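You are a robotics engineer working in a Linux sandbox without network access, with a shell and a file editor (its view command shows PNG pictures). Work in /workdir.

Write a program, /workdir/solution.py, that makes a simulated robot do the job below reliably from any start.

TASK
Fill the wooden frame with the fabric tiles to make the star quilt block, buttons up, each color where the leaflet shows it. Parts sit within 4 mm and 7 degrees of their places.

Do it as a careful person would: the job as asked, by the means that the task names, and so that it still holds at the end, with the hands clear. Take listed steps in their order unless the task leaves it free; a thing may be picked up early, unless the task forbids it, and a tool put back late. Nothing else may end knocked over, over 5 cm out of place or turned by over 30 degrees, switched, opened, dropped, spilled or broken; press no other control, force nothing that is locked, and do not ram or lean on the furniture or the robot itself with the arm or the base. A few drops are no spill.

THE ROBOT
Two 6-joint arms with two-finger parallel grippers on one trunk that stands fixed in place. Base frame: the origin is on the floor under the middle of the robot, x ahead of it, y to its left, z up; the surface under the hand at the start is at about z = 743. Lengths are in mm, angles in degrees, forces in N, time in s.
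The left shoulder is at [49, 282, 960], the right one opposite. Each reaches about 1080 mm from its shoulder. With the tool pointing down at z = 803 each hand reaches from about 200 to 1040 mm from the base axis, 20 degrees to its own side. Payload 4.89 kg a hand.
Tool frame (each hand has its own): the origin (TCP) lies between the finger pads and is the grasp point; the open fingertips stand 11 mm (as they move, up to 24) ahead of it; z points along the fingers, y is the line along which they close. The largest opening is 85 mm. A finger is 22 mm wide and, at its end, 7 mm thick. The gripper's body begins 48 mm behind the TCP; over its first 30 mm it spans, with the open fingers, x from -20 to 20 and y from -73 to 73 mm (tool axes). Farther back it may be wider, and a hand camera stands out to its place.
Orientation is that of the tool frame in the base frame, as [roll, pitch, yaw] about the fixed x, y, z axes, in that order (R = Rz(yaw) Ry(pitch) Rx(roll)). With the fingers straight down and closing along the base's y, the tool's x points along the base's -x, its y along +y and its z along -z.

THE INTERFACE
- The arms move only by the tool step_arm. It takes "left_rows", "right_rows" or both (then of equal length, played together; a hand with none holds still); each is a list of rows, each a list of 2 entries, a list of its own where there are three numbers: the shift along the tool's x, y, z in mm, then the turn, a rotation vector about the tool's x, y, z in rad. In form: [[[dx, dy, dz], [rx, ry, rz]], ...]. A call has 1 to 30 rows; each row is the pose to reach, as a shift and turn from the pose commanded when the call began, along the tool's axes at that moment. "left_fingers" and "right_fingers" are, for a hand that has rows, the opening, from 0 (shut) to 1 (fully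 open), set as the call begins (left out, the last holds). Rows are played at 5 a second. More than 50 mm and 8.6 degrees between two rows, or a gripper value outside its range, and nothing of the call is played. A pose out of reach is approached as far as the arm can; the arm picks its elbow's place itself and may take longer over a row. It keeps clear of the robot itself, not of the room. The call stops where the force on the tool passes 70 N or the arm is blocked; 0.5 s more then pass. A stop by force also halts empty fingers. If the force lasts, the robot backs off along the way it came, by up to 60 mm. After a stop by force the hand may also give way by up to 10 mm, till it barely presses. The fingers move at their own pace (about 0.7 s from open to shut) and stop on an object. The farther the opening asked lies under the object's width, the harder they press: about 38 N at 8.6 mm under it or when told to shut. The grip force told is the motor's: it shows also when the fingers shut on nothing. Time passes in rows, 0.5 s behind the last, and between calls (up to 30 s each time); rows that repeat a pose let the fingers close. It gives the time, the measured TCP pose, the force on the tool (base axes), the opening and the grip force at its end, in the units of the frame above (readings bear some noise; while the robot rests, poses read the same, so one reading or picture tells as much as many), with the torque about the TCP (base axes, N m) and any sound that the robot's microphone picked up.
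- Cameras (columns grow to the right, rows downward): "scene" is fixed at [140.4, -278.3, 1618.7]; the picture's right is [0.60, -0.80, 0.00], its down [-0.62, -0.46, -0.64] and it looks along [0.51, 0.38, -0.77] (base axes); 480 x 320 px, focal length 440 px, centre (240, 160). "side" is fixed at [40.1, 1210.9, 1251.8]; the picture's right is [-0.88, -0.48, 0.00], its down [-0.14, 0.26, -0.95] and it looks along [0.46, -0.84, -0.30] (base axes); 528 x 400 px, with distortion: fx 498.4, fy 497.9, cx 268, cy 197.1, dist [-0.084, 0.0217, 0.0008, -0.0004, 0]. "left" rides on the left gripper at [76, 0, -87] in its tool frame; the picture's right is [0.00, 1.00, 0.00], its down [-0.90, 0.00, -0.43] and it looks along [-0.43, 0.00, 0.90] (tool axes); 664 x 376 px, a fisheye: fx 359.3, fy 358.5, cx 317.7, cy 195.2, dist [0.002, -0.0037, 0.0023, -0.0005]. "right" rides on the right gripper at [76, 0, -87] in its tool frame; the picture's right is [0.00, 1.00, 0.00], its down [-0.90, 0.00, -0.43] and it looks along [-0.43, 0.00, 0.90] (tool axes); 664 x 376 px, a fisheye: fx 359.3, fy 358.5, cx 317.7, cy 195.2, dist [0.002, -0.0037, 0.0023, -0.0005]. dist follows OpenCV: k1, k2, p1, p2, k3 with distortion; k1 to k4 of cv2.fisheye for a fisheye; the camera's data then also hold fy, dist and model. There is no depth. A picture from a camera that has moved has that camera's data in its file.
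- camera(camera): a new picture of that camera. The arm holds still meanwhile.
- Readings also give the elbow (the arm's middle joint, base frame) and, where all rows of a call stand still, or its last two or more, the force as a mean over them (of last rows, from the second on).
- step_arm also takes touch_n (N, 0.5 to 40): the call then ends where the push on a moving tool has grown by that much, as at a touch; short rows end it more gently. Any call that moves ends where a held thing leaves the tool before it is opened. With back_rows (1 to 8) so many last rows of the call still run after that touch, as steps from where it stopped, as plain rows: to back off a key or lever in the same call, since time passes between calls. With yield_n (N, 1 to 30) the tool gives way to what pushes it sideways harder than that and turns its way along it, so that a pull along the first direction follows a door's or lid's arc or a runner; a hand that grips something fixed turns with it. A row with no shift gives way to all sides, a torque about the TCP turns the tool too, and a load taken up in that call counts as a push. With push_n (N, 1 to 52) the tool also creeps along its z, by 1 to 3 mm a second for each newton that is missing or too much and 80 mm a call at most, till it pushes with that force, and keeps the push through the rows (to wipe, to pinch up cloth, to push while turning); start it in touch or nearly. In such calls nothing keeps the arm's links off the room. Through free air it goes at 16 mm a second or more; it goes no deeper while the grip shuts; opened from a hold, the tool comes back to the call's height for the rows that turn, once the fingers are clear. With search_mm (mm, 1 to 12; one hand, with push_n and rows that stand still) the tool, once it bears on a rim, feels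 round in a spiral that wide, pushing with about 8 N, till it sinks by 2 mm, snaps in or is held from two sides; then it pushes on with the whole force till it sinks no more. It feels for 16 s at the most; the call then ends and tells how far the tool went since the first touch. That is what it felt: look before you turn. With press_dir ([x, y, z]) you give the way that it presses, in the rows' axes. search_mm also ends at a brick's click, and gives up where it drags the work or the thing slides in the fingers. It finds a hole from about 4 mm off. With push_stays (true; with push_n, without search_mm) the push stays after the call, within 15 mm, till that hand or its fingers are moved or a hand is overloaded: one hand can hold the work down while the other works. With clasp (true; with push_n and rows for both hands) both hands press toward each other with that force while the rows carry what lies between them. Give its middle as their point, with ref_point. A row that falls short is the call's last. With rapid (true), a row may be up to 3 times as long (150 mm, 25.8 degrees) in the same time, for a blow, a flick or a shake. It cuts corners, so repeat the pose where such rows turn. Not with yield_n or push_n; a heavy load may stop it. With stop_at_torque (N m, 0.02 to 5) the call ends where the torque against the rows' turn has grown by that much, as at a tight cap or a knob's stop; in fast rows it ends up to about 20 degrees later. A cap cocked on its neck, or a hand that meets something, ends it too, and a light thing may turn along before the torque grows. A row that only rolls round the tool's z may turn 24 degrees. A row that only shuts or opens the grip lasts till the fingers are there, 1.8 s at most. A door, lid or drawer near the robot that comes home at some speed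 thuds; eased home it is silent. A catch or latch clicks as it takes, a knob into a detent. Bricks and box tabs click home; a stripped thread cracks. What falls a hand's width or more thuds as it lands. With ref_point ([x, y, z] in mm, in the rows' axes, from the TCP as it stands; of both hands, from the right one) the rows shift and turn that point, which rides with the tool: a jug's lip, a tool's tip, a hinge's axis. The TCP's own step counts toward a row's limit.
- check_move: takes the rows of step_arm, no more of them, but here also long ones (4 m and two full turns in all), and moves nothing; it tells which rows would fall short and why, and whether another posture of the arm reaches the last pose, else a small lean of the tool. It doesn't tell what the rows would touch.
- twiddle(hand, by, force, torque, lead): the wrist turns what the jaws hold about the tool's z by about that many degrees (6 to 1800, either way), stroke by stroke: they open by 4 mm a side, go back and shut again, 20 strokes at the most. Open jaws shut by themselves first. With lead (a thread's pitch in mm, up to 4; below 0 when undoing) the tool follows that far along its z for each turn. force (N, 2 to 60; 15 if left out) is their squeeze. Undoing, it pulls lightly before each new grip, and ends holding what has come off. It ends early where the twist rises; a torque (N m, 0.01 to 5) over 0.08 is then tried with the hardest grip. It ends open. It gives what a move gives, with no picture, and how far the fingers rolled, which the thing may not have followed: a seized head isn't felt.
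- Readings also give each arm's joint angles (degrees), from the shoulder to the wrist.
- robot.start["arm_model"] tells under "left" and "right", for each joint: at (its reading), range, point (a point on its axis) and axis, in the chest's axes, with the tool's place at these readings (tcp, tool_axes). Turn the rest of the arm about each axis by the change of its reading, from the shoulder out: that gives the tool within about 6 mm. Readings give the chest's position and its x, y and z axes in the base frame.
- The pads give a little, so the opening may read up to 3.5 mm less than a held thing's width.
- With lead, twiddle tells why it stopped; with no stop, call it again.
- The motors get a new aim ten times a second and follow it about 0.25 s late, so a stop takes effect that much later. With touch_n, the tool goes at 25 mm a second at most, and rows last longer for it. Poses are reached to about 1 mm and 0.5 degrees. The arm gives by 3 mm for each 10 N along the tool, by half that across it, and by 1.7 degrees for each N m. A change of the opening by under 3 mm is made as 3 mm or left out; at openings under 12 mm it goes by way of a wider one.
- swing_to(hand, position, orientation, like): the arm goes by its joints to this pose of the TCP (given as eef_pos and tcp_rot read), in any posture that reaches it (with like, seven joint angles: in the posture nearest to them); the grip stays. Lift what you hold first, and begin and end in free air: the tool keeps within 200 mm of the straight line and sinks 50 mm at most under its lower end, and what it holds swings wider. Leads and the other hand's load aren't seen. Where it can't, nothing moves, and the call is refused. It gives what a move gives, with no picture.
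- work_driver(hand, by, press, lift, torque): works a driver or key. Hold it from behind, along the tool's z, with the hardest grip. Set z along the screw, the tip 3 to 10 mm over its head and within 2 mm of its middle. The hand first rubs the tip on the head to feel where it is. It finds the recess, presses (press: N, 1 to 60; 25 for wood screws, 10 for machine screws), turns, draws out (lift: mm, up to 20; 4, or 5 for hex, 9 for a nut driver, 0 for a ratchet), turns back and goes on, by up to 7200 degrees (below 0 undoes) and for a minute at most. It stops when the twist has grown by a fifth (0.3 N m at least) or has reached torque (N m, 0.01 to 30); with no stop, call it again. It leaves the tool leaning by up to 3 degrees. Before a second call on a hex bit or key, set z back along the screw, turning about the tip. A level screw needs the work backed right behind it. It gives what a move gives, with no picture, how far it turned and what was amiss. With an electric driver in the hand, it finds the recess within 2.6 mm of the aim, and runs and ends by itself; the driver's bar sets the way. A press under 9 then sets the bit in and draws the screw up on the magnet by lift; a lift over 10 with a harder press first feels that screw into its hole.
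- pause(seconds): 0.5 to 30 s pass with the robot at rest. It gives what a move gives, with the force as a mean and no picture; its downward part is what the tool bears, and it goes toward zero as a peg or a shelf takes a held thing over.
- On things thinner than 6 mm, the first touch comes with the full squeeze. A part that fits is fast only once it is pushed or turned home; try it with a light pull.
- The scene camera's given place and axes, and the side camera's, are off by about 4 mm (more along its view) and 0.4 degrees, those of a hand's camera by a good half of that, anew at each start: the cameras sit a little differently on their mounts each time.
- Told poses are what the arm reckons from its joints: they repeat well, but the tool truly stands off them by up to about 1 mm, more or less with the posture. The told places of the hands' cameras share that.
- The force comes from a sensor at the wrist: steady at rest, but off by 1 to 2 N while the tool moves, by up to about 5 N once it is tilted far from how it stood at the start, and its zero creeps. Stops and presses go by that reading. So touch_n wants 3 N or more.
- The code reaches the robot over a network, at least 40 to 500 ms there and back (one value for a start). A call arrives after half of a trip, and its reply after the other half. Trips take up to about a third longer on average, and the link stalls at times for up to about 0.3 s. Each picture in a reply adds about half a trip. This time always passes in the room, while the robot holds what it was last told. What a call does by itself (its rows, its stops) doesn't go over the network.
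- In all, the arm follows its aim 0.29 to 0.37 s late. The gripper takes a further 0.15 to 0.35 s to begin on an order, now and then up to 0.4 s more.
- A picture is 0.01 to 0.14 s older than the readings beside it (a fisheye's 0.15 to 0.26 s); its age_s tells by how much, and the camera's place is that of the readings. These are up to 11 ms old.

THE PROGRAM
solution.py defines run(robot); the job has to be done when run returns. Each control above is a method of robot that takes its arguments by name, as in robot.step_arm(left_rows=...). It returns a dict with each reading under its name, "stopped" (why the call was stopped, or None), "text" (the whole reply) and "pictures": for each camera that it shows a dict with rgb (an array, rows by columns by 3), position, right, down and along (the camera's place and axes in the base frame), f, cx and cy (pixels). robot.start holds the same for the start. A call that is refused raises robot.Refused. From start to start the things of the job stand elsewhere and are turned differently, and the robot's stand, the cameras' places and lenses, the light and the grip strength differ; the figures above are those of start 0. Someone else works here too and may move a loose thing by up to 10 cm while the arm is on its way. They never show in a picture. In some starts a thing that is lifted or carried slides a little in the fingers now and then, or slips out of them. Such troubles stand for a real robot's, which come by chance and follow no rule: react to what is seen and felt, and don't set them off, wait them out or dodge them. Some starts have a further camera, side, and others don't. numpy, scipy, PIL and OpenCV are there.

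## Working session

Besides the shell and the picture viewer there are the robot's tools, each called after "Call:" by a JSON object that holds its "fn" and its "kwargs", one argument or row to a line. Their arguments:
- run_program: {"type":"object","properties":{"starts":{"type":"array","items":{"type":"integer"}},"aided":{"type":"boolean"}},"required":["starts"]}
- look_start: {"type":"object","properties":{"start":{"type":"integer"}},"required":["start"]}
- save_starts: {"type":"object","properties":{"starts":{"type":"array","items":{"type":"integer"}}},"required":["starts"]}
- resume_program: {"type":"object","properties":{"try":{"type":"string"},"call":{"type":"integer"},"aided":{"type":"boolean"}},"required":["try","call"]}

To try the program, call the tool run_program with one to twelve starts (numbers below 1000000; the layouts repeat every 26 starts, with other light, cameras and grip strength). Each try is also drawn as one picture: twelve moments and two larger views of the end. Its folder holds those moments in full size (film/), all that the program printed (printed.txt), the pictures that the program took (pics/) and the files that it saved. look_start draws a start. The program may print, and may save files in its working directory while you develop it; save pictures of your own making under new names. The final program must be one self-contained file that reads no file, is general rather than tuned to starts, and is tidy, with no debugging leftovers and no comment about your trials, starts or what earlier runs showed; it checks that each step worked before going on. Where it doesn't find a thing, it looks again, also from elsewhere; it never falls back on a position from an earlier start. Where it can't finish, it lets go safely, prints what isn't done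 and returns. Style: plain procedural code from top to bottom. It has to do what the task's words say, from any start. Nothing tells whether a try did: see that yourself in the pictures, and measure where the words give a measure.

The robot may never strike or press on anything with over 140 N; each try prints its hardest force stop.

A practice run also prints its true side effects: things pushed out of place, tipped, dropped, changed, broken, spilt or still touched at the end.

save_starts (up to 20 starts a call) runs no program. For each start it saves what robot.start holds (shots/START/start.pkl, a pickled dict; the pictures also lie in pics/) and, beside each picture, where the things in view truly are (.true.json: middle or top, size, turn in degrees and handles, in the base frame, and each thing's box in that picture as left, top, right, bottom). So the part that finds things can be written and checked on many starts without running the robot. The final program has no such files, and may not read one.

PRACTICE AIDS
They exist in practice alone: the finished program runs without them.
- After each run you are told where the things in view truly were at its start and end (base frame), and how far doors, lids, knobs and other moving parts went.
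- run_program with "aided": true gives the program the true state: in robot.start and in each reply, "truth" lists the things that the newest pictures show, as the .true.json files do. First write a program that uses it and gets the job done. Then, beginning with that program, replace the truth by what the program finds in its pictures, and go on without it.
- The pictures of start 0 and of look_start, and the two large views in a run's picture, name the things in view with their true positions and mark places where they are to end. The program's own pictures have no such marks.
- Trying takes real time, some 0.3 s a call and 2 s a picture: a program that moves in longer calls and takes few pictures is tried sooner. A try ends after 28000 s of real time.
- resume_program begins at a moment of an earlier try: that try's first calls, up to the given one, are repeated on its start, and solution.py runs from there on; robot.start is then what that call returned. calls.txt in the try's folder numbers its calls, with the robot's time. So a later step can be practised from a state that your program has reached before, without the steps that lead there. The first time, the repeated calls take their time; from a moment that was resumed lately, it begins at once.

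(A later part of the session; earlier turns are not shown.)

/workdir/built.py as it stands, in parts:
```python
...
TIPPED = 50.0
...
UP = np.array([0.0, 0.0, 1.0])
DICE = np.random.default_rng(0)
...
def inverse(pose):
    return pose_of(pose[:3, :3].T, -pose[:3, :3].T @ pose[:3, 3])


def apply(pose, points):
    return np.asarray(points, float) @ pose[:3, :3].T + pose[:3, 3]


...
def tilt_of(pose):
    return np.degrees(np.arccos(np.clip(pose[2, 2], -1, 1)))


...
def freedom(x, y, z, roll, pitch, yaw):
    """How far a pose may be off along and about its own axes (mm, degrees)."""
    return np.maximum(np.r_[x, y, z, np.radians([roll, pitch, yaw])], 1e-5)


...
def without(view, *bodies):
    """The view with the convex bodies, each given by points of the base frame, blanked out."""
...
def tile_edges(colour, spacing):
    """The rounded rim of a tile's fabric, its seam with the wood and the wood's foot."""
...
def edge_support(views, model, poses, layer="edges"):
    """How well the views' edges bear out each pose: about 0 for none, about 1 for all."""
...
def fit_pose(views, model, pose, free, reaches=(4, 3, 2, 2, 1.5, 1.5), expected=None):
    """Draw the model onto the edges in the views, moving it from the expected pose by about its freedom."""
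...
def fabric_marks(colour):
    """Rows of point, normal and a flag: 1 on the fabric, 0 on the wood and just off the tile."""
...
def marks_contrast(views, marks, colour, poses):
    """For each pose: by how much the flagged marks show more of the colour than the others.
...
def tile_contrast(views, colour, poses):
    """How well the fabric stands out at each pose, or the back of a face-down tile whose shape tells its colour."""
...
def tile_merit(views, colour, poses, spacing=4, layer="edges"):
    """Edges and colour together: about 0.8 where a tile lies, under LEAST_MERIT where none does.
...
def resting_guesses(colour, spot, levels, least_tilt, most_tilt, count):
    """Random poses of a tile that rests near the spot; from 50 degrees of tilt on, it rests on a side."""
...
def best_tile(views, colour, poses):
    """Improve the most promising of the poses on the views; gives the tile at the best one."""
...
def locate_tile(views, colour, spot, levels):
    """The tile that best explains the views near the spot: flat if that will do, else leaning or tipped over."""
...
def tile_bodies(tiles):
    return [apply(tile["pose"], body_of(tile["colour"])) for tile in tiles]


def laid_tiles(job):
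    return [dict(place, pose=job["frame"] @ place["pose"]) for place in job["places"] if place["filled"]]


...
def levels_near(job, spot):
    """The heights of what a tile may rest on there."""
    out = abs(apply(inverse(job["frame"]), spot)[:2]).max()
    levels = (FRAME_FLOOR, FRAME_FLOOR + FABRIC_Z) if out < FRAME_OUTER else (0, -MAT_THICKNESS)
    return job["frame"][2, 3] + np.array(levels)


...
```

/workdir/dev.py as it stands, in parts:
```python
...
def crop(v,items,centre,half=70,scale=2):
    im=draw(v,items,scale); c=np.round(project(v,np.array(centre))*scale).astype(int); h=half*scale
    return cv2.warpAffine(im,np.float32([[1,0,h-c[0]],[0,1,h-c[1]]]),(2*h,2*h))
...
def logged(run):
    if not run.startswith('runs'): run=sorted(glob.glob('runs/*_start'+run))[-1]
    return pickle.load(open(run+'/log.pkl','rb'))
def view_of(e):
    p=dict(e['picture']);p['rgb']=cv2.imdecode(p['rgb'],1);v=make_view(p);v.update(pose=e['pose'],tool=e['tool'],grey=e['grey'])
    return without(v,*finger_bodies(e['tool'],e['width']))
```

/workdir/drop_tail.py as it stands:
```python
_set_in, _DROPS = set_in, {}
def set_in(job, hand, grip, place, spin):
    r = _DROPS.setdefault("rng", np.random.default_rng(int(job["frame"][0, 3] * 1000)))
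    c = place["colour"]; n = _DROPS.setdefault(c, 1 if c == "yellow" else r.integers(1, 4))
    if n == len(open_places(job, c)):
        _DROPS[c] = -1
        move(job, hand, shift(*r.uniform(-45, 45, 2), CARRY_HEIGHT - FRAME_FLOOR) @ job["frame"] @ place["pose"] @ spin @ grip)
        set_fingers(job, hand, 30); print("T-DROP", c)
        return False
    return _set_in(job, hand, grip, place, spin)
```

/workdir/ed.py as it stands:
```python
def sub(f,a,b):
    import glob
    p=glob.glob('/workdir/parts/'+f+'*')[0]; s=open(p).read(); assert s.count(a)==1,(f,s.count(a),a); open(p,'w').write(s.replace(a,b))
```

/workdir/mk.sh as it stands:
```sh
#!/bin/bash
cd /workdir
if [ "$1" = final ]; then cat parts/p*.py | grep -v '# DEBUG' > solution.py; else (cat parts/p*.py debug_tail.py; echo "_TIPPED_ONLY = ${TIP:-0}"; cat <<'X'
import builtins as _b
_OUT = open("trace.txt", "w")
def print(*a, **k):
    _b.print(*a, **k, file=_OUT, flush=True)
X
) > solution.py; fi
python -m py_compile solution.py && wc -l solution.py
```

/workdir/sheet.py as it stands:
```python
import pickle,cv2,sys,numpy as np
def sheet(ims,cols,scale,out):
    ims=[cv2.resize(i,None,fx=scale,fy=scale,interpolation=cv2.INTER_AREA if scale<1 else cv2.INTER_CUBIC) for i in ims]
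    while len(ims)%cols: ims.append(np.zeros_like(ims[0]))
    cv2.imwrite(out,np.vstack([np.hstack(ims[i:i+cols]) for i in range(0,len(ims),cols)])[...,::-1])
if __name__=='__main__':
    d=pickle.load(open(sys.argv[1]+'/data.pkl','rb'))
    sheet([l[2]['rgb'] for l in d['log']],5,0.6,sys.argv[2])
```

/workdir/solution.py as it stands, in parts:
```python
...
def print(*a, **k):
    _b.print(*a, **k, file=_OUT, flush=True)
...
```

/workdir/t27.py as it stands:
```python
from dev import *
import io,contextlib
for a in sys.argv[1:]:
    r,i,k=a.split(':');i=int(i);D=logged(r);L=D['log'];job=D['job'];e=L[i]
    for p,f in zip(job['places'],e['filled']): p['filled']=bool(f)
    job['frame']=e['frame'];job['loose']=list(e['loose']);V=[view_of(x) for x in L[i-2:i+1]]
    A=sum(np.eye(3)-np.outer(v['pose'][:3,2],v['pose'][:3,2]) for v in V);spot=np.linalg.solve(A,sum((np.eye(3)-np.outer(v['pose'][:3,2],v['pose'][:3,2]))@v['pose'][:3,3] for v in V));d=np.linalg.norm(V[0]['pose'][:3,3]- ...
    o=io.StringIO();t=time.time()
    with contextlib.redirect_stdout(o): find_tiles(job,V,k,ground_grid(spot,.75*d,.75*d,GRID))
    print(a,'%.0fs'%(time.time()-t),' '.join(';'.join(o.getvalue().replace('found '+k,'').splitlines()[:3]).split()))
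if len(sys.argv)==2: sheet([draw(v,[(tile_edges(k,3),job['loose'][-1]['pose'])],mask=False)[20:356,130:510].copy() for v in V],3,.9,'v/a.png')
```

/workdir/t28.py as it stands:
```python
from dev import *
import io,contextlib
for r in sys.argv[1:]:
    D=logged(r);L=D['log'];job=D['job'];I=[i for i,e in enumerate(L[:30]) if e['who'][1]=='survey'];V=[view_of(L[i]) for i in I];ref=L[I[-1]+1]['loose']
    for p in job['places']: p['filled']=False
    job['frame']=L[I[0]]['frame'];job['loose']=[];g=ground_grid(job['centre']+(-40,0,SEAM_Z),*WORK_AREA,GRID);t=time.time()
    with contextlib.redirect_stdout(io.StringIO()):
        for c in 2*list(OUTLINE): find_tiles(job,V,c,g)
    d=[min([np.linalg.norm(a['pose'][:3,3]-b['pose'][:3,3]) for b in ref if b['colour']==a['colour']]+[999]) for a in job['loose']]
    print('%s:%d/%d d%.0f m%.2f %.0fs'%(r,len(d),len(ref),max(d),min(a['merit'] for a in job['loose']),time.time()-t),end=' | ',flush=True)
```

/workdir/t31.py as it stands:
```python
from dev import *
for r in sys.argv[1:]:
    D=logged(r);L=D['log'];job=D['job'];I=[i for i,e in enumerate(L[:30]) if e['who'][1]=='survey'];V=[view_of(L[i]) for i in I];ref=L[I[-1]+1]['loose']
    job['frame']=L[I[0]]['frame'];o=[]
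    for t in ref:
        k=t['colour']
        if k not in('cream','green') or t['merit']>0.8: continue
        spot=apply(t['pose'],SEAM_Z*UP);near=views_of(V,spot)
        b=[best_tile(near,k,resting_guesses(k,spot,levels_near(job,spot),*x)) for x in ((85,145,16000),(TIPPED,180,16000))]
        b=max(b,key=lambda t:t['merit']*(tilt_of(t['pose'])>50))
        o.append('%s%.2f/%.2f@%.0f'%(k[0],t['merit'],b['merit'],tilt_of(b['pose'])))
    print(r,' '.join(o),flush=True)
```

```bash
cd /workdir && python - <<'E'
from ed import sub
sub('p3','return 0.4 * (bright + yellowness - abs(redness))','return 0.25 * (bright + yellowness - abs(redness))')
sub('p3','''    """How well the fabric stands out at each pose, or the back of a face-down tile whose shape tells its colour."""
    contrast, face_down = marks_contrast(views, fabric_marks(colour), colour, poses), poses[:, 2, 2] < -0.2
    if colour in ("green", "cream") and face_down.any():''','''    """How well the tile stands out at each pose: by its fabric, or by its back where it lies face down."""
    contrast, face_down = marks_contrast(views, fabric_marks(colour), colour, poses), poses[:, 2, 2] < -0.58
    if face_down.any():''')
sub('p3','(best["merit"] > 0.72 or colour == "yellow")','(best["merit"] > 0.75 or colour == "yellow")')
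sub('p7','''    One that stands on a side is tipped back; any other is drawn nearer and turned.
    """
    body, strokes = tile_bodies([tile])[0], []
    top = DICE.choice(body[body[:, 2] > body[:, 2].max() - 3]) - 9 * UP
    wanted = DICE.normal((-3, 0, 0), 2) - 30 * (TIPPED < tilt_of(tile["pose"]) < 125) * tile["pose"][:3, 2]
''','''    One that stands on a side is tipped back, one that lies face down is rolled outward, any other is drawn nearer.
    """
    body, face, strokes = tile_bodies([tile])[0], tile["pose"][:3, 2], []
    top = DICE.choice(body[body[:, 2] > body[:, 2].max() - 3]) - 9 * UP
    wanted = DICE.normal((-3 * face[2], 0, 0), 2) - 30 * (TIPPED < tilt_of(tile["pose"]) < 125) * face
''')
E
python t27.py 104:83:cream 104:99:cream 104:54:cream 100:51:green 100:43:green 106:104:blue 106:108:blue 104:158:red 2>&1 | cut -c1-150
(python t28.py 78 79 80 81 82 83 84 85 86 87 88 89 90 104 > o1.txt &  python t28.py 91 92 93 94 95 96 97 98 99 100 101 102 103 105 106 > o2.txt; wait); cat o1.txt o2.txt
```

```text
104:83:cream 2s [ 20. -19. 32.] 133 0.79
104:99:cream 2s [ 20. -19. 32.] 133 0.81
104:54:cream 10s [ 27. -93. 9.] 52 0.64; [ 25. -10. 11.] 22 0.54; [ 25. -10. 11.] 21 0.54
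100:51:green 2s [36. 61. 36.] 180 0.85
100:43:green 2s [18. 57. 34.] 142 0.84
106:104:blue 1s [ 55. -23. 20.] 72 0.82
106:108:blue 1s [ 58. -20. 17.] 48 0.86
104:158:red 1s [-82. 9. 24.] 90 0.81
78:17/17 d0 m0.80 8s | 79:17/17 d0 m0.71 15s | 80:17/17 d0 m0.77 8s | 81:17/17 d0 m0.75 10s | 82:17/17 d1 m0.76 9s | 83:17/17 d1 m0.71 18s | 84:17/16 d255 m0.74 13s | 85:17/17 d0 m0.74 12s | 86:17/17 d1 m0.78 8s | 87:17/17 d0 m0.82 8s | 88:17/17 d0 m0.75 9s | 89:17/17 d0 m0.79 7s | 90:17/17 d0 m0.71 14s | 104:17/17 d0 m0.65 66s | 91:17/17 d3 m0.69 40s | 92:17/17 d1 m0.76 9s | 93:17/17 d1 m0.74 12s | 94:17/17 d0 m0.71 18s | 95:17/17 d0 m0.71 17s | 96:17/17 d0 m0.72 17s | 97:17/17 d1 m0.79 7s | 98:17/17 d0 m0.79 8s | 99:17/17 d0 m0.64 68s | 100:17/17 d0 m0.67 29s | 101:16/16 d0 m0.69 55s | 102:17/17 d0 m0.78 6s | 103:17/17 d0 m0.70 11s | 105:17/17 d0 m0.74 10s | 106:17/17 d2 m0.72 7s | 
```

```bash
cd /workdir && python t27.py 104:54:cream
```

```text
104:54:cream 10s [ 32. -93. 8.] 52 0.64; [ 25. -10. 11.] 21 0.54; [ 25. -10. 11.] 20 0.54
```

View /workdir/v/a.png

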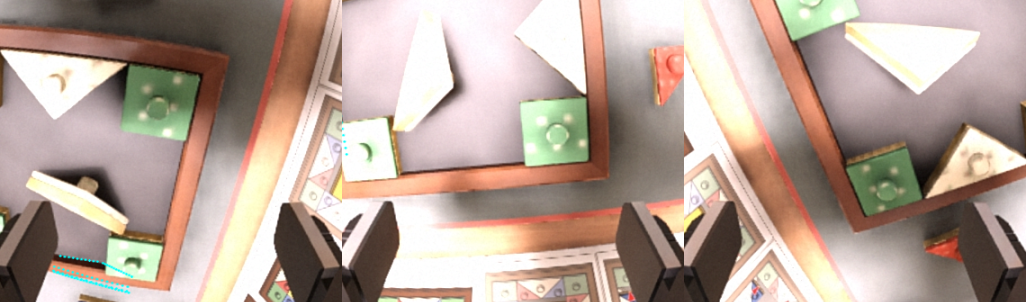

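```bash
cd /workdir && cat > t30.py <<'E'
from dev import *
r,k='104','cream';D=logged(r);L=D['log'];job=D['job']
def vs(i):
    e=L[i];job['frame']=e['frame'];V=[view_of(x) for x in L[i-2:i+1]]
    for p,f in zip(job['places'],e['filled']): p['filled']=bool(f)
    return [without(v,*tile_bodies([t for t in laid_tiles(job) if t['colour']==k])) for v in V]
V=vs(83);spot=apply(job['frame'],(22,-10,20));t=locate_tile(V,k,spot,levels_near(job,spot))
V=vs(54);P=np.array([t['pose'],fit_pose(V,tile_edges(k,4),t['pose'],freedom(5,5,5,8,8,8))])
print([round(tilt_of(p)) for p in P],tile_merit(V,k,P),edge_support(V,tile_edges(k,4),P),tile_contrast(V,k,P),apply(inverse(job['frame']),P[:,:3,3]))
for x in ((85,145,16000),(TIPPED,180,16000),(90,90,16000)):
    b=best_tile(V,k,resting_guesses(k,spot,levels_near(job,spot),*x));print(tilt_of(b['pose']),b['merit'])
sheet([crop(v,[(tile_edges(k,4),P[1])],spot,80,2) for v in V],3,1,'v/a.png')
E
python t30.py
```

```text
[133, 133] [0.55 0.57] [0.69 0.71] [0.06 0.06] [[ 20.62 -18.6   31.81]
 [ 20.45 -18.37  31.72]]
132.8591893007752 0.5602115492251604
40.05915497119096 0.4538240581635267
87.94105578206435 0.42960653139616306
```

View /workdir/v/a.png

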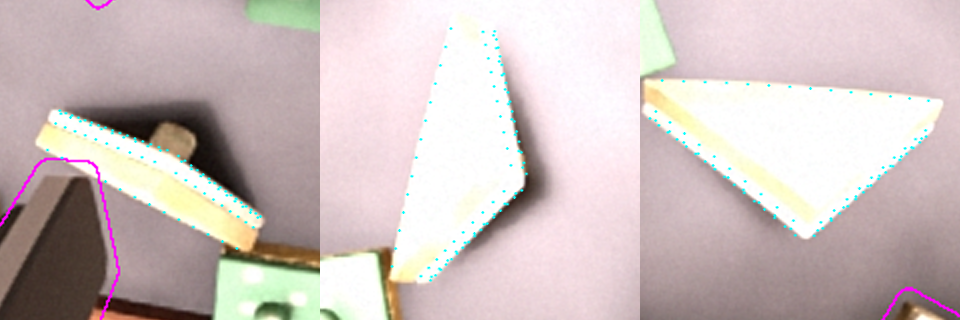

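```bash
cd /workdir && python - <<'E'
from ed import sub
sub('p3','return 0.25 * (bright + yellowness - abs(redness))','return 0.45 * (bright + yellowness - abs(redness))')
sub('p3','np.maximum(contrast[face_down], back)','np.maximum(contrast[face_down], np.minimum(back, 0.22))')
E
python t27.py 104:83:cream 104:99:cream 104:54:cream 100:51:green 100:43:green 106:104:blue 106:108:blue 104:158:red 2>&1 | cut -c1-150
(python t28.py 78 79 80 81 82 83 84 85 86 87 88 89 90 104 > o1.txt &  python t28.py 91 92 93 94 95 96 97 98 99 100 101 102 103 105 106 > o2.txt; wait); cat o1.txt o2.txt; echo; python t31.py 88 91 92 93 95 | grep -o "c0[^ ]*" | tr '\n' ' '
```

```text
104:83:cream 2s [ 20. -19. 32.] 133 0.76
104:99:cream 2s [ 20. -19. 32.] 133 0.79
104:54:cream 10s [ 27. -93. 9.] 52 0.64; [ 24. -18. 35.] 132 0.58; [ 24. -18. 34.] 133 0.58
100:51:green 2s [36. 61. 36.] 179 0.82
100:43:green 2s [18. 57. 34.] 142 0.82
106:104:blue 2s [ 55. -23. 20.] 72 0.82
106:108:blue 1s [ 58. -20. 17.] 48 0.86
104:158:red 1s [-82. 9. 24.] 90 0.81
78:17/17 d0 m0.80 8s | 79:17/17 d0 m0.71 14s | 80:17/17 d0 m0.77 9s | 81:17/17 d0 m0.75 11s | 82:17/17 d1 m0.76 9s | 83:17/17 d1 m0.71 17s | 84:17/16 d255 m0.74 14s | 85:17/17 d0 m0.74 11s | 86:17/17 d1 m0.78 9s | 87:17/17 d0 m0.82 8s | 88:17/17 d0 m0.75 10s | 89:17/17 d0 m0.79 8s | 90:17/17 d0 m0.71 15s | 104:17/17 d0 m0.65 65s | 91:17/17 d3 m0.69 39s | 92:17/17 d1 m0.76 9s | 93:17/17 d1 m0.74 13s | 94:17/17 d0 m0.71 17s | 95:17/17 d0 m0.71 16s | 96:17/17 d0 m0.72 14s | 97:17/17 d1 m0.79 7s | 98:17/17 d0 m0.79 8s | 99:17/17 d0 m0.63 40s | 100:17/17 d0 m0.67 35s | 101:16/16 d0 m0.69 60s | 102:17/17 d0 m0.79 6s | 103:17/17 d0 m0.71 11s | 105:17/17 d0 m0.75 10s | 106:17/17 d2 m0.72 8s | 
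c0.75/0.65@169 c0.79/0.79@179 c0.79/0.62@167 c0.74/0.59@178 c0.79/0.71@172 c0.75/0.49@143 c0.79/0.69@172 c0.75/0.66@179 
```

```bash
cd /workdir && python - <<'E'
from ed import sub
sub('p3','np.minimum(back, 0.22))','np.minimum(back, 0.27))')
sub('p3','''        best = tile if tile["merit"] > best["merit"] + 0.01 else best
''','''        on_its_button = tilt_of(tile["pose"]) > 150
        best = tile if tile["merit"] > best["merit"] + (0.1 if on_its_button and colour == "cream" else 0.01) else best
''')
E
python t27.py 104:83:cream 104:99:cream 100:51:green 100:43:green | cut -c1-150;  ./mk.sh && cat drop_tail.py >> solution.py
```

```text
104:83:cream 2s [ 20. -19. 32.] 133 0.79
104:99:cream 2s [ 20. -19. 32.] 133 0.82
100:51:green 3s [36. 61. 36.] 179 0.85
100:43:green 2s [18. 57. 34.] 142 0.84
1370 solution.py
```

Call:
{"fn": "run_program", "kwargs": {
  "starts": [100,104,107,108,109,110]
}}

```text
start 100: the program ran to its end; ended at 3760 s after 1779 calls; force stops 0; side effects: none; picture: runs/013_start100/film.png
truly, at the start (base frame, mm): block frame middle [749.0, 302.0, 761.0], turned -84.0 degrees; large square tile middle [854.0, 587.0, 765.0], turned 103.0 degrees; small square tile middle [866.0, 466.0, 765.0], turned -159.0 degrees; small square tile middle [582.0, 616.0, 765.0], turned -156.0 degrees; small square tile middle [570.0, 401.0, 760.0], turned 168.0 degrees; small square tile middle [785.0, -47.0, 765.0], turned 23.0 degrees; large triangle tile middle [629.0, 490.0, 765.0], turned 92.0 degrees; large triangle tile middle [725.0, 566.0, 765.0], turned 172.0 degrees; large triangle tile middle [872.0, 123.0, 765.0], turned -81.0 degrees; large triangle tile middle [619.0, 18.0, 760.0], turned -125.0 degrees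; small triangle tile middle [765.0, 474.0, 765.0], turned 11.0 degrees; small triangle tile middle [714.0, 83.0, 765.0], turned 123.0 degrees; small triangle tile middle [862.0, 52.0, 765.0], turned 88.0 degrees; small triangle tile middle [617.0, 104.0, 764.0], turned -87.0 degrees; small triangle tile middle [557.0, 506.0, 760.0], turned 26.0 degrees; small triangle tile middle [804.0, 131.0, 765.0], turned -90.0 degrees
truly, at the end (base frame, mm): block frame middle [755.0, 299.0, 761.0], turned -84.0 degrees; large square tile middle [754.0, 299.0, 773.0], turned -84.0 degrees; small square tile middle [830.0, 238.0, 773.0], turned -174.0 degrees; small square tile middle [812.0, 374.0, 773.0], turned -174.0 degrees; small square tile middle [680.0, 360.0, 773.0], turned -174.0 degrees; small square tile middle [696.0, 225.0, 773.0], turned 6.0 degrees; large triangle tile middle [687.0, 291.0, 773.0], turned 96.0 degrees; large triangle tile middle [762.0, 231.0, 773.0], turned -174.0 degrees; large triangle tile middle [746.0, 367.0, 773.0], turned 6.0 degrees; large triangle tile middle [822.0, 310.0, 773.0], turned -84.0 degrees; small triangle tile middle [724.0, 365.0, 773.0], turned 6.0 degrees; small triangle tile middle [785.0, 233.0, 773.0], turned -173.0 degrees; small triangle tile middle [689.0, 269.0, 773.0], turned 96.0 degrees; small triangle tile middle [818.0, 330.0, 773.0], turned -84.0 degrees; small triangle tile middle [497.0, 64.0, 755.0], turned -22.0 degrees; small triangle tile middle [684.0, 315.0, 773.0], turned -175.0 degrees

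start 104: the program ran to its end; ended at 1458 s after 607 calls; force stops 0; side effects: none; picture: runs/013_start104/film.png
truly, at the start (base frame, mm): block frame middle [705.0, 153.0, 768.0], turned -92.0 degrees; large square tile middle [843.0, 428.0, 772.0], turned -5.0 degrees; small square tile middle [812.0, 317.0, 772.0], turned -86.0 degrees; small square tile middle [727.0, 415.0, 772.0], turned 27.0 degrees; small square tile middle [548.0, -8.0, 771.0], turned 145.0 degrees; small square tile middle [722.0, -183.0, 772.0], turned -99.0 degrees; large triangle tile middle [539.0, 374.0, 765.0], turned 6.0 degrees; large triangle tile middle [706.0, 506.0, 772.0], turned 3.0 degrees; large triangle tile middle [802.0, -41.0, 772.0], turned -89.0 degrees; large triangle tile middle [614.0, -212.0, 772.0], turned -104.0 degrees; small triangle tile middle [745.0, 322.0, 772.0], turned 3.0 degrees; small triangle tile middle [519.0, -106.0, 762.0], turned -91.0 degrees; small triangle tile middle [782.0, -110.0, 772.0], turned 80.0 degrees; small triangle tile middle [671.0, -88.0, 772.0], turned -12.0 degrees; small triangle tile middle [531.0, 308.0, 762.0], turned 141.0 degrees; small triangle tile middle [736.0, -23.0, 772.0], turned -98.0 degrees
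truly, at the end (base frame, mm): block frame middle [705.0, 153.0, 768.0], turned -92.0 degrees; large square tile middle [706.0, 153.0, 780.0], turned -92.0 degrees; small square tile middle [776.0, 219.0, 780.0], turned -92.0 degrees; small square tile middle [771.0, 83.0, 780.0], turned -2.0 degrees; small square tile middle [640.0, 224.0, 780.0], turned 177.0 degrees; small square tile middle [634.0, 88.0, 780.0], turned -92.0 degrees; large triangle tile middle [637.0, 156.0, 780.0], turned 88.0 degrees; large triangle tile middle [709.0, 221.0, 780.0], turned -2.0 degrees; large triangle tile middle [702.0, 85.0, 780.0], turned 178.0 degrees; large triangle tile middle [773.0, 151.0, 780.0], turned -92.0 degrees; small triangle tile middle [686.0, 222.0, 780.0], turned -3.0 degrees; small triangle tile middle [773.0, 173.0, 780.0], turned -93.0 degrees; small triangle tile middle [725.0, 84.0, 780.0], turned 178.0 degrees; small triangle tile middle [637.0, 133.0, 780.0], turned 88.0 degrees; small triangle tile middle [731.0, 220.0, 780.0], turned 88.0 degrees; small triangle tile middle [680.0, 86.0, 780.0], turned -92.0 degrees

start 107: the program ran to its end; ended at 808 s after 445 calls; force stops 0; side effects: none; picture: runs/013_start107/film.png
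truly, at the start (base frame, mm): block frame middle [752.0, -9.0, 765.0], turned -95.0 degrees; large square tile middle [928.0, 293.0, 768.0], turned -73.0 degrees; small square tile middle [896.0, 130.0, 769.0], turned -171.0 degrees; small square tile middle [603.0, 276.0, 759.0], turned 176.0 degrees; small square tile middle [638.0, -171.0, 769.0], turned -91.0 degrees; small square tile middle [708.0, -369.0, 769.0], turned -74.0 degrees; large triangle tile middle [667.0, 198.0, 769.0], turned 81.0 degrees; large triangle tile middle [692.0, 338.0, 769.0], turned 66.0 degrees; large triangle tile middle [840.0, -207.0, 769.0], turned -92.0 degrees; large triangle tile middle [614.0, -378.0, 769.0], turned -85.0 degrees; small triangle tile middle [799.0, 157.0, 769.0], turned 0.0 degrees; small triangle tile middle [572.0, -149.0, 764.0], turned 3.0 degrees; small triangle tile middle [895.0, -346.0, 746.0], turned -109.0 degrees; small triangle tile middle [537.0, -267.0, 759.0], turned 70.0 degrees; small triangle tile middle [740.0, 207.0, 769.0], turned -87.0 degrees; small triangle tile middle [775.0, -187.0, 769.0], turned -101.0 degrees
truly, at the end (base frame, mm): block frame middle [752.0, -9.0, 765.0], turned -95.0 degrees; large square tile middle [752.0, -8.0, 777.0], turned -95.0 degrees; small square tile middle [689.0, 64.0, 777.0], turned 85.0 degrees; small square tile middle [825.0, 53.0, 777.0], turned 175.0 degrees; small square tile middle [678.0, -72.0, 777.0], turned -95.0 degrees; small square tile middle [814.0, -83.0, 777.0], turned -94.0 degrees; large triangle tile middle [684.0, -4.0, 777.0], turned 85.0 degrees; large triangle tile middle [758.0, 58.0, 777.0], turned -5.0 degrees; large triangle tile middle [746.0, -77.0,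 777.0], turned 175.0 degrees; large triangle tile middle [819.0, -15.0, 777.0], turned -94.0 degrees; small triangle tile middle [822.0, 9.0, 777.0], turned -94.0 degrees; small triangle tile middle [735.0, 60.0, 777.0], turned -5.0 degrees; small triangle tile middle [769.0, -80.0, 777.0], turned 176.0 degrees; small triangle tile middle [682.0, -26.0, 777.0], turned 85.0 degrees; small triangle tile middle [686.0, 19.0, 777.0], turned 175.0 degrees; small triangle tile middle [723.0, -75.0, 777.0], turned -95.0 degrees

start 108: the program ran to its end; ended at 717 s after 383 calls; force stops 0; side effects: none; picture: runs/013_start108/film.png
truly, at the start (base frame, mm): block frame middle [818.0, 127.0, 765.0], turned -89.0 degrees; large square tile middle [901.0, 401.0, 768.0], turned 66.0 degrees; small square tile middle [915.0, 297.0, 768.0], turned -83.0 degrees; small square tile middle [652.0, 394.0, 765.0], turned 126.0 degrees; small square tile middle [731.0, -208.0, 768.0], turned -146.0 degrees; small square tile middle [816.0, -199.0, 768.0], turned -164.0 degrees; large triangle tile middle [728.0, 294.0, 768.0], turned 146.0 degrees; large triangle tile middle [788.0, 437.0, 768.0], turned -93.0 degrees; large triangle tile middle [926.0, -61.0, 768.0], turned -86.0 degrees; large triangle tile middle [686.0, -122.0, 768.0], turned -176.0 degrees; small triangle tile middle [848.0, 298.0, 768.0], turned 6.0 degrees; small triangle tile middle [609.0, -33.0, 758.0], turned 166.0 degrees; small triangle tile middle [910.0, -131.0, 768.0], turned 83.0 degrees; small triangle tile middle [742.0, -32.0, 768.0], turned 113.0 degrees; small triangle tile middle [605.0, 309.0, 758.0], turned 123.0 degrees; small triangle tile middle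 [859.0, -47.0, 768.0], turned -95.0 degrees
truly, at the end (base frame, mm): block frame middle [818.0, 127.0, 765.0], turned -89.0 degrees; large square tile middle [819.0, 128.0, 776.0], turned 91.0 degrees; small square tile middle [885.0, 197.0, 776.0], turned -89.0 degrees; small square tile middle [748.0, 194.0, 776.0], turned 91.0 degrees; small square tile middle [887.0, 61.0, 776.0], turned -89.0 degrees; small square tile middle [751.0, 59.0, 776.0], turned -179.0 degrees; large triangle tile middle [750.0, 126.0, 776.0], turned 91.0 degrees; large triangle tile middle [818.0, 196.0, 776.0], turned 1.0 degrees; large triangle tile middle [820.0, 59.0, 776.0], turned -179.0 degrees; large triangle tile middle [886.0, 129.0, 776.0], turned -89.0 degrees; small triangle tile middle [795.0, 195.0, 776.0], turned 2.0 degrees; small triangle tile middle [885.0, 153.0, 776.0], turned -89.0 degrees; small triangle tile middle [751.0, 103.0, 776.0], turned 91.0 degrees; small triangle tile middle [842.0, 60.0, 776.0], turned -179.0 degrees; small triangle tile middle [840.0, 196.0, 776.0], turned 91.0 degrees; small triangle tile middle [886.0, 105.0, 776.0], turned 1.0 degrees

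start 109: the program ran to its end; ended at 719 s after 382 calls; force stops 0; side effects: none; picture: runs/013_start109/film.png
truly, at the start (base frame, mm): block frame middle [801.0, 228.0, 763.0], turned -90.0 degrees; large square tile middle [933.0, 589.0, 767.0], turned -84.0 degrees; small square tile middle [902.0, 395.0, 767.0], turned -84.0 degrees; small square tile middle [671.0, 589.0, 767.0], turned 29.0 degrees; small square tile middle [706.0, 11.0, 767.0], turned 179.0 degrees; small square tile middle [829.0, -107.0, 767.0], turned -97.0 degrees; large triangle tile middle [596.0, 365.0, 757.0], turned 172.0 degrees; large triangle tile middle [779.0, 538.0, 767.0], turned -94.0 degrees; large triangle tile middle [904.0, 37.0, 767.0], turned -87.0 degrees; large triangle tile middle [714.0, -144.0, 767.0], turned -64.0 degrees; small triangle tile middle [836.0, 398.0, 767.0], turned 5.0 degrees; small triangle tile middle [602.0, -119.0, 757.0], turned -165.0 degrees; small triangle tile middle [887.0, -32.0, 767.0], turned 82.0 degrees; small triangle tile middle [630.0, 29.0, 762.0], turned 42.0 degrees; small triangle tile middle [773.0, 442.0, 767.0], turned -82.0 degrees; small triangle tile middle [838.0, 53.0, 767.0], turned -96.0 degrees
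truly, at the end (base frame, mm): block frame middle [801.0, 228.0, 763.0], turned -90.0 degrees; large square tile middle [801.0, 228.0, 775.0], turned -91.0 degrees; small square tile middle [734.0, 297.0, 775.0], turned -90.0 degrees; small square tile middle [869.0, 159.0, 775.0], turned 0.0 degrees; small square tile middle [870.0, 295.0, 775.0], turned 180.0 degrees; small square tile middle [733.0, 160.0, 775.0], turned -91.0 degrees; large triangle tile middle [734.0, 228.0, 775.0], turned 89.0 degrees; large triangle tile middle [801.0, 160.0, 775.0], turned 180.0 degrees; large triangle tile middle [870.0, 227.0, 775.0], turned -90.0 degrees; large triangle tile middle [803.0, 296.0, 775.0], turned 0.0 degrees; small triangle tile middle [870.0, 250.0, 775.0], turned -91.0 degrees; small triangle tile middle [825.0, 159.0, 775.0], turned -180.0 degrees; small triangle tile middle [734.0, 205.0, 775.0], turned 89.0 degrees; small triangle tile middle [779.0, 296.0, 775.0], turned -1.0 degrees; small triangle tile middle [734.0, 251.0, 775.0], turned 179.0 degrees; small triangle tile middle [870.0, 205.0, 775.0], turned 0.0 degrees

start 110: the program ran to its end; ended at 985 s after 450 calls; force stops 0; side effects: none; picture: runs/013_start110/film.png
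truly, at the start (base frame, mm): block frame middle [847.0, 139.0, 755.0], turned -96.0 degrees; large square tile middle [996.0, 482.0, 758.0], turned 170.0 degrees; small square tile middle [999.0, 327.0, 758.0], turned 150.0 degrees; small square tile middle [788.0, 495.0, 758.0], turned 131.0 degrees; small square tile middle [679.0, 38.0, 755.0], turned 177.0 degrees; small square tile middle [790.0, -194.0, 758.0], turned 90.0 degrees; large triangle tile middle [695.0, 352.0, 751.0], turned 17.0 degrees; large triangle tile middle [869.0, 462.0, 758.0], turned -120.0 degrees; large triangle tile middle [932.0, -61.0, 758.0], turned -93.0 degrees; large triangle tile middle [634.0, -190.0, 748.0], turned 42.0 degrees; small triangle tile middle [898.0, 305.0, 758.0], turned -1.0 degrees; small triangle tile middle [798.0, -27.0, 758.0], turned -104.0 degrees; small triangle tile middle [908.0, -128.0, 758.0], turned 76.0 degrees; small triangle tile middle [647.0, -53.0, 755.0], turned -171.0 degrees; small triangle tile middle [800.0, 320.0, 758.0], turned -46.0 degrees; small triangle tile middle [868.0, -39.0, 758.0], turned -102.0 degrees
truly, at the end (base frame, mm): block frame middle [847.0, 139.0, 755.0], turned -96.0 degrees; large square tile middle [848.0, 139.0, 766.0], turned 174.0 degrees; small square tile middle [922.0, 200.0, 766.0], turned 174.0 degrees; small square tile middle [909.0, 65.0, 766.0], turned 84.0 degrees; small square tile middle [787.0, 214.0, 766.0], turned 174.0 degrees; small square tile middle [773.0, 78.0, 766.0], turned 85.0 degrees; large triangle tile middle [855.0, 207.0, 766.0], turned -6.0 degrees; large triangle tile middle [915.0, 133.0, 766.0], turned -96.0 degrees; large triangle tile middle [840.0, 71.0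, 766.0], turned 174.0 degrees; large triangle tile middle [780.0, 145.0, 766.0], turned 84.0 degrees; small triangle tile middle [831.0, 209.0, 766.0], turned -5.0 degrees; small triangle tile middle [917.0, 156.0, 766.0], turned -96.0 degrees; small triangle tile middle [778.0, 123.0, 766.0], turned 84.0 degrees; small triangle tile middle [864.0, 69.0, 766.0], turned 174.0 degrees; small triangle tile middle [878.0, 204.0, 766.0], turned 84.0 degrees; small triangle tile middle [782.0, 168.0, 766.0], turned 175.0 degrees
```

```bash
cd /workdir && python rep.py 104 107 108 109 110 | cut -c1-700; grep -v "sits\|frame\|lowered\|slid\|down\|held" runs/013_start100/trace.txt | grep -v "found.* 0\.[0-5][0-9]*$\|found.* 0$" | sed 's/  #[0-9]*\(  #[0-9]*\)*\(  #[0-9]*\)/\2/' | cut -c1-75 | sed -n '/T-DROP green/,$p' | grep -v "before grip\|^  found\|shift" > o1.txt; wc -l o1.txt; head -60 o1.txt; echo ...; tail -60 o1.txt
```

```text
104 t=1420 plans=32 final off 1.7 yaw 0.7 sup 0.60 con 0.13 | T-DROP green T-DROP cream #65:shift yellow left 0.3 #134:shift cream right 4.8 T-DROP red T-DROP blue #185:shift blue left 6.5 b#186:pre0.46 T-DROP yellow
107 t=766 plans=29 final off 1.4 yaw 1.3 sup 0.54 con 0.35 | T-DROP green #37:shift green right 11.9 g#38:pre0.56 T-DROP cream #76:shift red right 6.1 r#77:pre0.57 T-DROP red r#86:frame(-2.52 0.22 -0.03 0.92) T-DROP blue #104:shift blue left 5.0 T-DROP yellow #124:sits blue [-0.6  0.7] -0.3 0.54 0.61
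108 t=680 plans=24 final off 1.7 yaw 0.5 sup 0.59 con 0.31 | T-DROP green T-DROP cream T-DROP red T-DROP blue T-DROP yellow
109 t=683 plans=24 final off 1.9 yaw 0.7 sup 0.68 con 0.25 | T-DROP green T-DROP cream T-DROP red T-DROP blue #88:shift blue left 5.2 #95:sits blue [ 0.1 -0.4] 0.1 0.51 0.4 T-DROP yellow
110 t=944 plans=28 final off 2.0 yaw 0.4 sup 0.70 con 0.29 | T-DROP green T-DROP cream c#60:blk10 c#61:down5.1 c#62:blk6 #82:shift red left 5.9 T-DROP red T-DROP blue T-DROP yellow
319 o1.txt
T-DROP green
A green tile has slipped out; it will be taken up again.
  #34  found green [67. 67.  8.] 0 0.93
203 green left 0.0 True [67. 67.  8.] 0 to [68. 67.] lean 0
  gripped 14.0 [0.  0.1 0.5]
227 green left 0.2 True [   1. -350.   -1.] 0 to [-68. -67.] lean 0
  gripped 14.0 [-0.6  0.9 -0.5]
253 green left 0.2 True [-167.  116.   -5.] 11 to [-67.  68.] lean 0
  #43  found green [-166.  116.   -5.] 14 0.86
263 green left 0.3 True [-166.  116.   -5.] 14 to [-67.  68.] lean 0
  gripped 13.5 [ 0.   0.7 -0.8]
288 cream left 0.0 True [-104.  200.   -1.] 0 to [-71.   0.] lean 0
  gripped 14.0 [ 0.2  0.8 -0.5]
316 cream left 0.1 True [  3. 262.  -1.] 0 to [  0. -71.] lean 0
  gripped 13.5 [-0.6  0.3 -0.2]
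341 cream left 0.4 True [ 108. -190.   -1.] 0 to [ 0. 71.] lean 0
  gripped 14.0 [-0.5  0.1 -0.1]
T-DROP cream
A cream tile has slipped out; it will be taken up again.
  #57  found cream [-24. 116.  19.] 90 0.76
368 cream left 1.1 True [-149. -272.   -3.] 26 to [71. -0.] lean 0
  #60  found cream [-149. -273.   -2.] 24 0.94
390 cream left 1.0 True [-149. -273.   -2.] 24 to [71. -0.] lean 0
  gripped 13.5 [-0.1  0.3  0.2]
416 cream None inf True [-23. 116.  19.] 90 to [ 0. 71.] lean 180
  gripped 14.9 [-0.1 -0.1 -0.8]
  #68  found cream [-258.  -64.  -10.] 0 0.84
454 cream left 0.0 True [-258.  -64.  -10.] 0 to [ 0. 71.] lean 0
  gripped 13.5 [-0.3 -0.2 -0. ]
480 red left 1.8 True [ 26. 159.  -1.] 0 to [-32.  58.] lean 0
  gripped 14.0 [0.  0.  0.1]
502 red left 1.9 True [ -45. -218.   -1.] 0 to [ 32. -58.] lean 0
  gripped 13.5 [ 0.7  0.5 -0.1]
527 red left 2.3 True [  94. -270.   -1.] 0 to [-58. -32.] lean 9
  gripped 13.5 [-0.3  0.4 -0.2]
552 red left 3.3 True [-151. -175.   -4.] 34 to [58. 32.] lean 9
  #83  found red [-150. -176.   -4.] 35 0.87
563 red left 3.4 True [-150. -176.   -4.] 35 to [58. 32.] lean 9
  gripped 13.5 [ 0.  -0.4 -0. ]
T-DROP red
A red tile has slipped out; it will be taken up again.
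  #87  found red [42. 22.  8.] 0 0.82
589 red left 2.9 True [42. 22.  8.] 0 to [58. 32.] lean 9
  gripped 13.5 [-0.6 -0.1 -0.3]
614 blue left 1.9 True [  29. -250.   -1.] 0 to [32. 58.] lean 0
  gripped 14.0 [-0.  -0.1  0.1]
639 blue left 2.2 True [-172.  211.   -7.] 16 to [ 58. -32.] lean 0
  #96  found blue [-172.  212.   -6.] 17 0.93
650 blue left 2.2 True [  29. -166.   -1.] 0 to [-58.  32.] lean 0
  gripped 13.5 [ 0.   0.3 -0.8]
677 blue left 2.3 True [-171.  212.   -6.] 17 to [ 58. -32.] lean 0
  gripped 14.0 [-0.7  0.6  0.4]
T-DROP blue
A blue tile has slipped out; it will be taken up again.
  #103  found blue [ 59. -38.  35.] 151 0.87
704 blue right 5.4 True [ 106. -364.   -1.] 0 to [-32. -58.] lean 9
  gripped 14.0 [-0.2 -0.7 -1. ]
A blue tile needs a new grip; it will be taken up again.
  #108  found blue [-312.  -38.  -10.] 0 0.94
750 blue left 2.0 True [-312.  -38.  -10.] 0 to [-32. -58.] lean 0
...
nudge left -1.1 [-72.  60.  10.] [ 0.  0. -1.]
  #485  found blue [ 55. -23.  36.] 178 0.82
3166 blue None inf True [ 55. -23.  36.] 178 to [ 58. -32.] lean 180
nudge left -5.3 [107. -39.  10.] [ 0.  0. -1.]
  #489  found blue [ 62. -39.  33.] 142 0.86
3194 blue None inf True [ 62. -39.  33.] 142 to [ 58. -32.] lean 180
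nudge left -1.7 [ 75. -27.  10.] [ 0.  0. -1.]
  #493  found blue [ 62. -40.  33.] 140 0.86
3220 blue None inf True [ 62. -40.  33.] 140 to [ 58. -32.] lean 180
nudge left -3.3 [ 75. -27.  10.] [ 0.  0. -1.]
  #497  found blue [ 62. -40.  34.] 140 0.88
3247 blue None inf True [ 62. -40.  34.] 140 to [ 58. -32.] lean 180
nudge left -0.8 [90. 33. 10.] [ 0.  0. -1.]
  #501  found blue [ 62. -40.  34.] 140 0.88
3274 blue None inf True [ 62. -40.  34.] 140 to [ 58. -32.] lean 180
nudge left -2.6 [ 75. -27.  10.] [ 0.  0. -1.]
  #505  found blue [ 63. -40.  34.] 141 0.87
  #519  found blue [ 62. -39.  35.] 144 0.75
3347 blue None inf True [ 62. -39.  35.] 144 to [ 58. -32.] lean 180
  #522  found blue [ 63. -40.  34.] 141 0.88
3369 blue None inf True [ 63. -40.  34.] 141 to [ 58. -32.] lean 180
nudge left -5.4 [90. 33. 10.] [ 0.  0. -1.]
  #526  found blue [ 64. -40.  33.] 140 0.88
3396 blue None inf True [ 64. -40.  33.] 140 to [ 58. -32.] lean 180
nudge left -1.7 [-77. -28.  10.] [ 0.  0. -1.]
  #530  found blue [ 44. -40.  33.] 136 0.89
3426 blue None inf True [ 44. -40.  33.] 136 to [ 58. -32.] lean 180
nudge left -1.4 [-92.  34.  10.] [ 0.  0. -1.]
  #534  found blue [ 42. -40.  33.] 136 0.89
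3454 blue None inf True [ 42. -40.  33.] 136 to [ 58. -32.] lean 180
nudge left -3.3 [84.  0. 10.] [ 0.  0. -1.]
  #538  found blue [ 48. -40.  34.] 137 0.89
3481 blue None inf True [ 48. -40.  34.] 137 to [ 58. -32.] lean 180
nudge left -3.5 [87.  0. 10.] [ 0.  0. -1.]
  #542  found blue [ 55. -40.  33.] 135 0.89
3508 blue None inf True [ 55. -40.  33.] 135 to [ 58. -32.] lean 180
nudge left -3.9 [ 35. -60.  10.] [ 0.  0. -1.]
  #546  found blue [ 55. -40.  31.] 129 0.87
3534 yellow left 0.1 False [ 55. -40.  31.] 129 to [0. 0.] lean 0
nudge left -4.1 [89. 32. 10.] [ 0.  0. -1.]
  #550  found blue [ 57. -48.  22.] 88 0.82
3561 yellow left 0.1 False [ 57. -48.  22.] 88 to [0. 0.] lean 0
nudge left -29.2 [ 36. -62.  10.] [ 0.  0. -1.]
  #554  found blue [ 57. -47.  22.] 89 0.8
3588 yellow left 0.2 False [ 57. -47.  22.] 89 to [0. 0.] lean 0
nudge left -27.6 [ 36. -62.  10.] [ 0.  0. -1.]
  #558  found blue [ 56. -47.  22.] 89 0.81
3614 yellow left 0.2 False [ 56. -47.  22.] 89 to [0. 0.] lean 0
nudge left -27.9 [ 15. -83.  10.] [ 0.29 -0.01 -0.96]
  #562  found blue [ 55. -46.  21.] 90 0.8
3641 yellow left 0.2 False [ 55. -46.  21.] 90 to [0. 0.] lean 0
nudge left -28.1 [ 15. -83.  10.] [ 0.  0. -1.]
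  #566  found blue [ 55. -45.  22.] 89 0.78
3668 yellow left 0.1 False [ 55. -45.  22.] 89 to [0. 0.] lean 0
  gripped 14.9 [-0.   0.3 -0.3]
  #571  found blue [-290. -212.  -10.] 0 0.92
3709 yellow left 0.3 True [-267.  -61.  -10.] 0 to [0. 0.] lean 0
  gripped 14.0 [-0.3 -0.4  0.9]
Tiles not laid: blue
cpu 249
```

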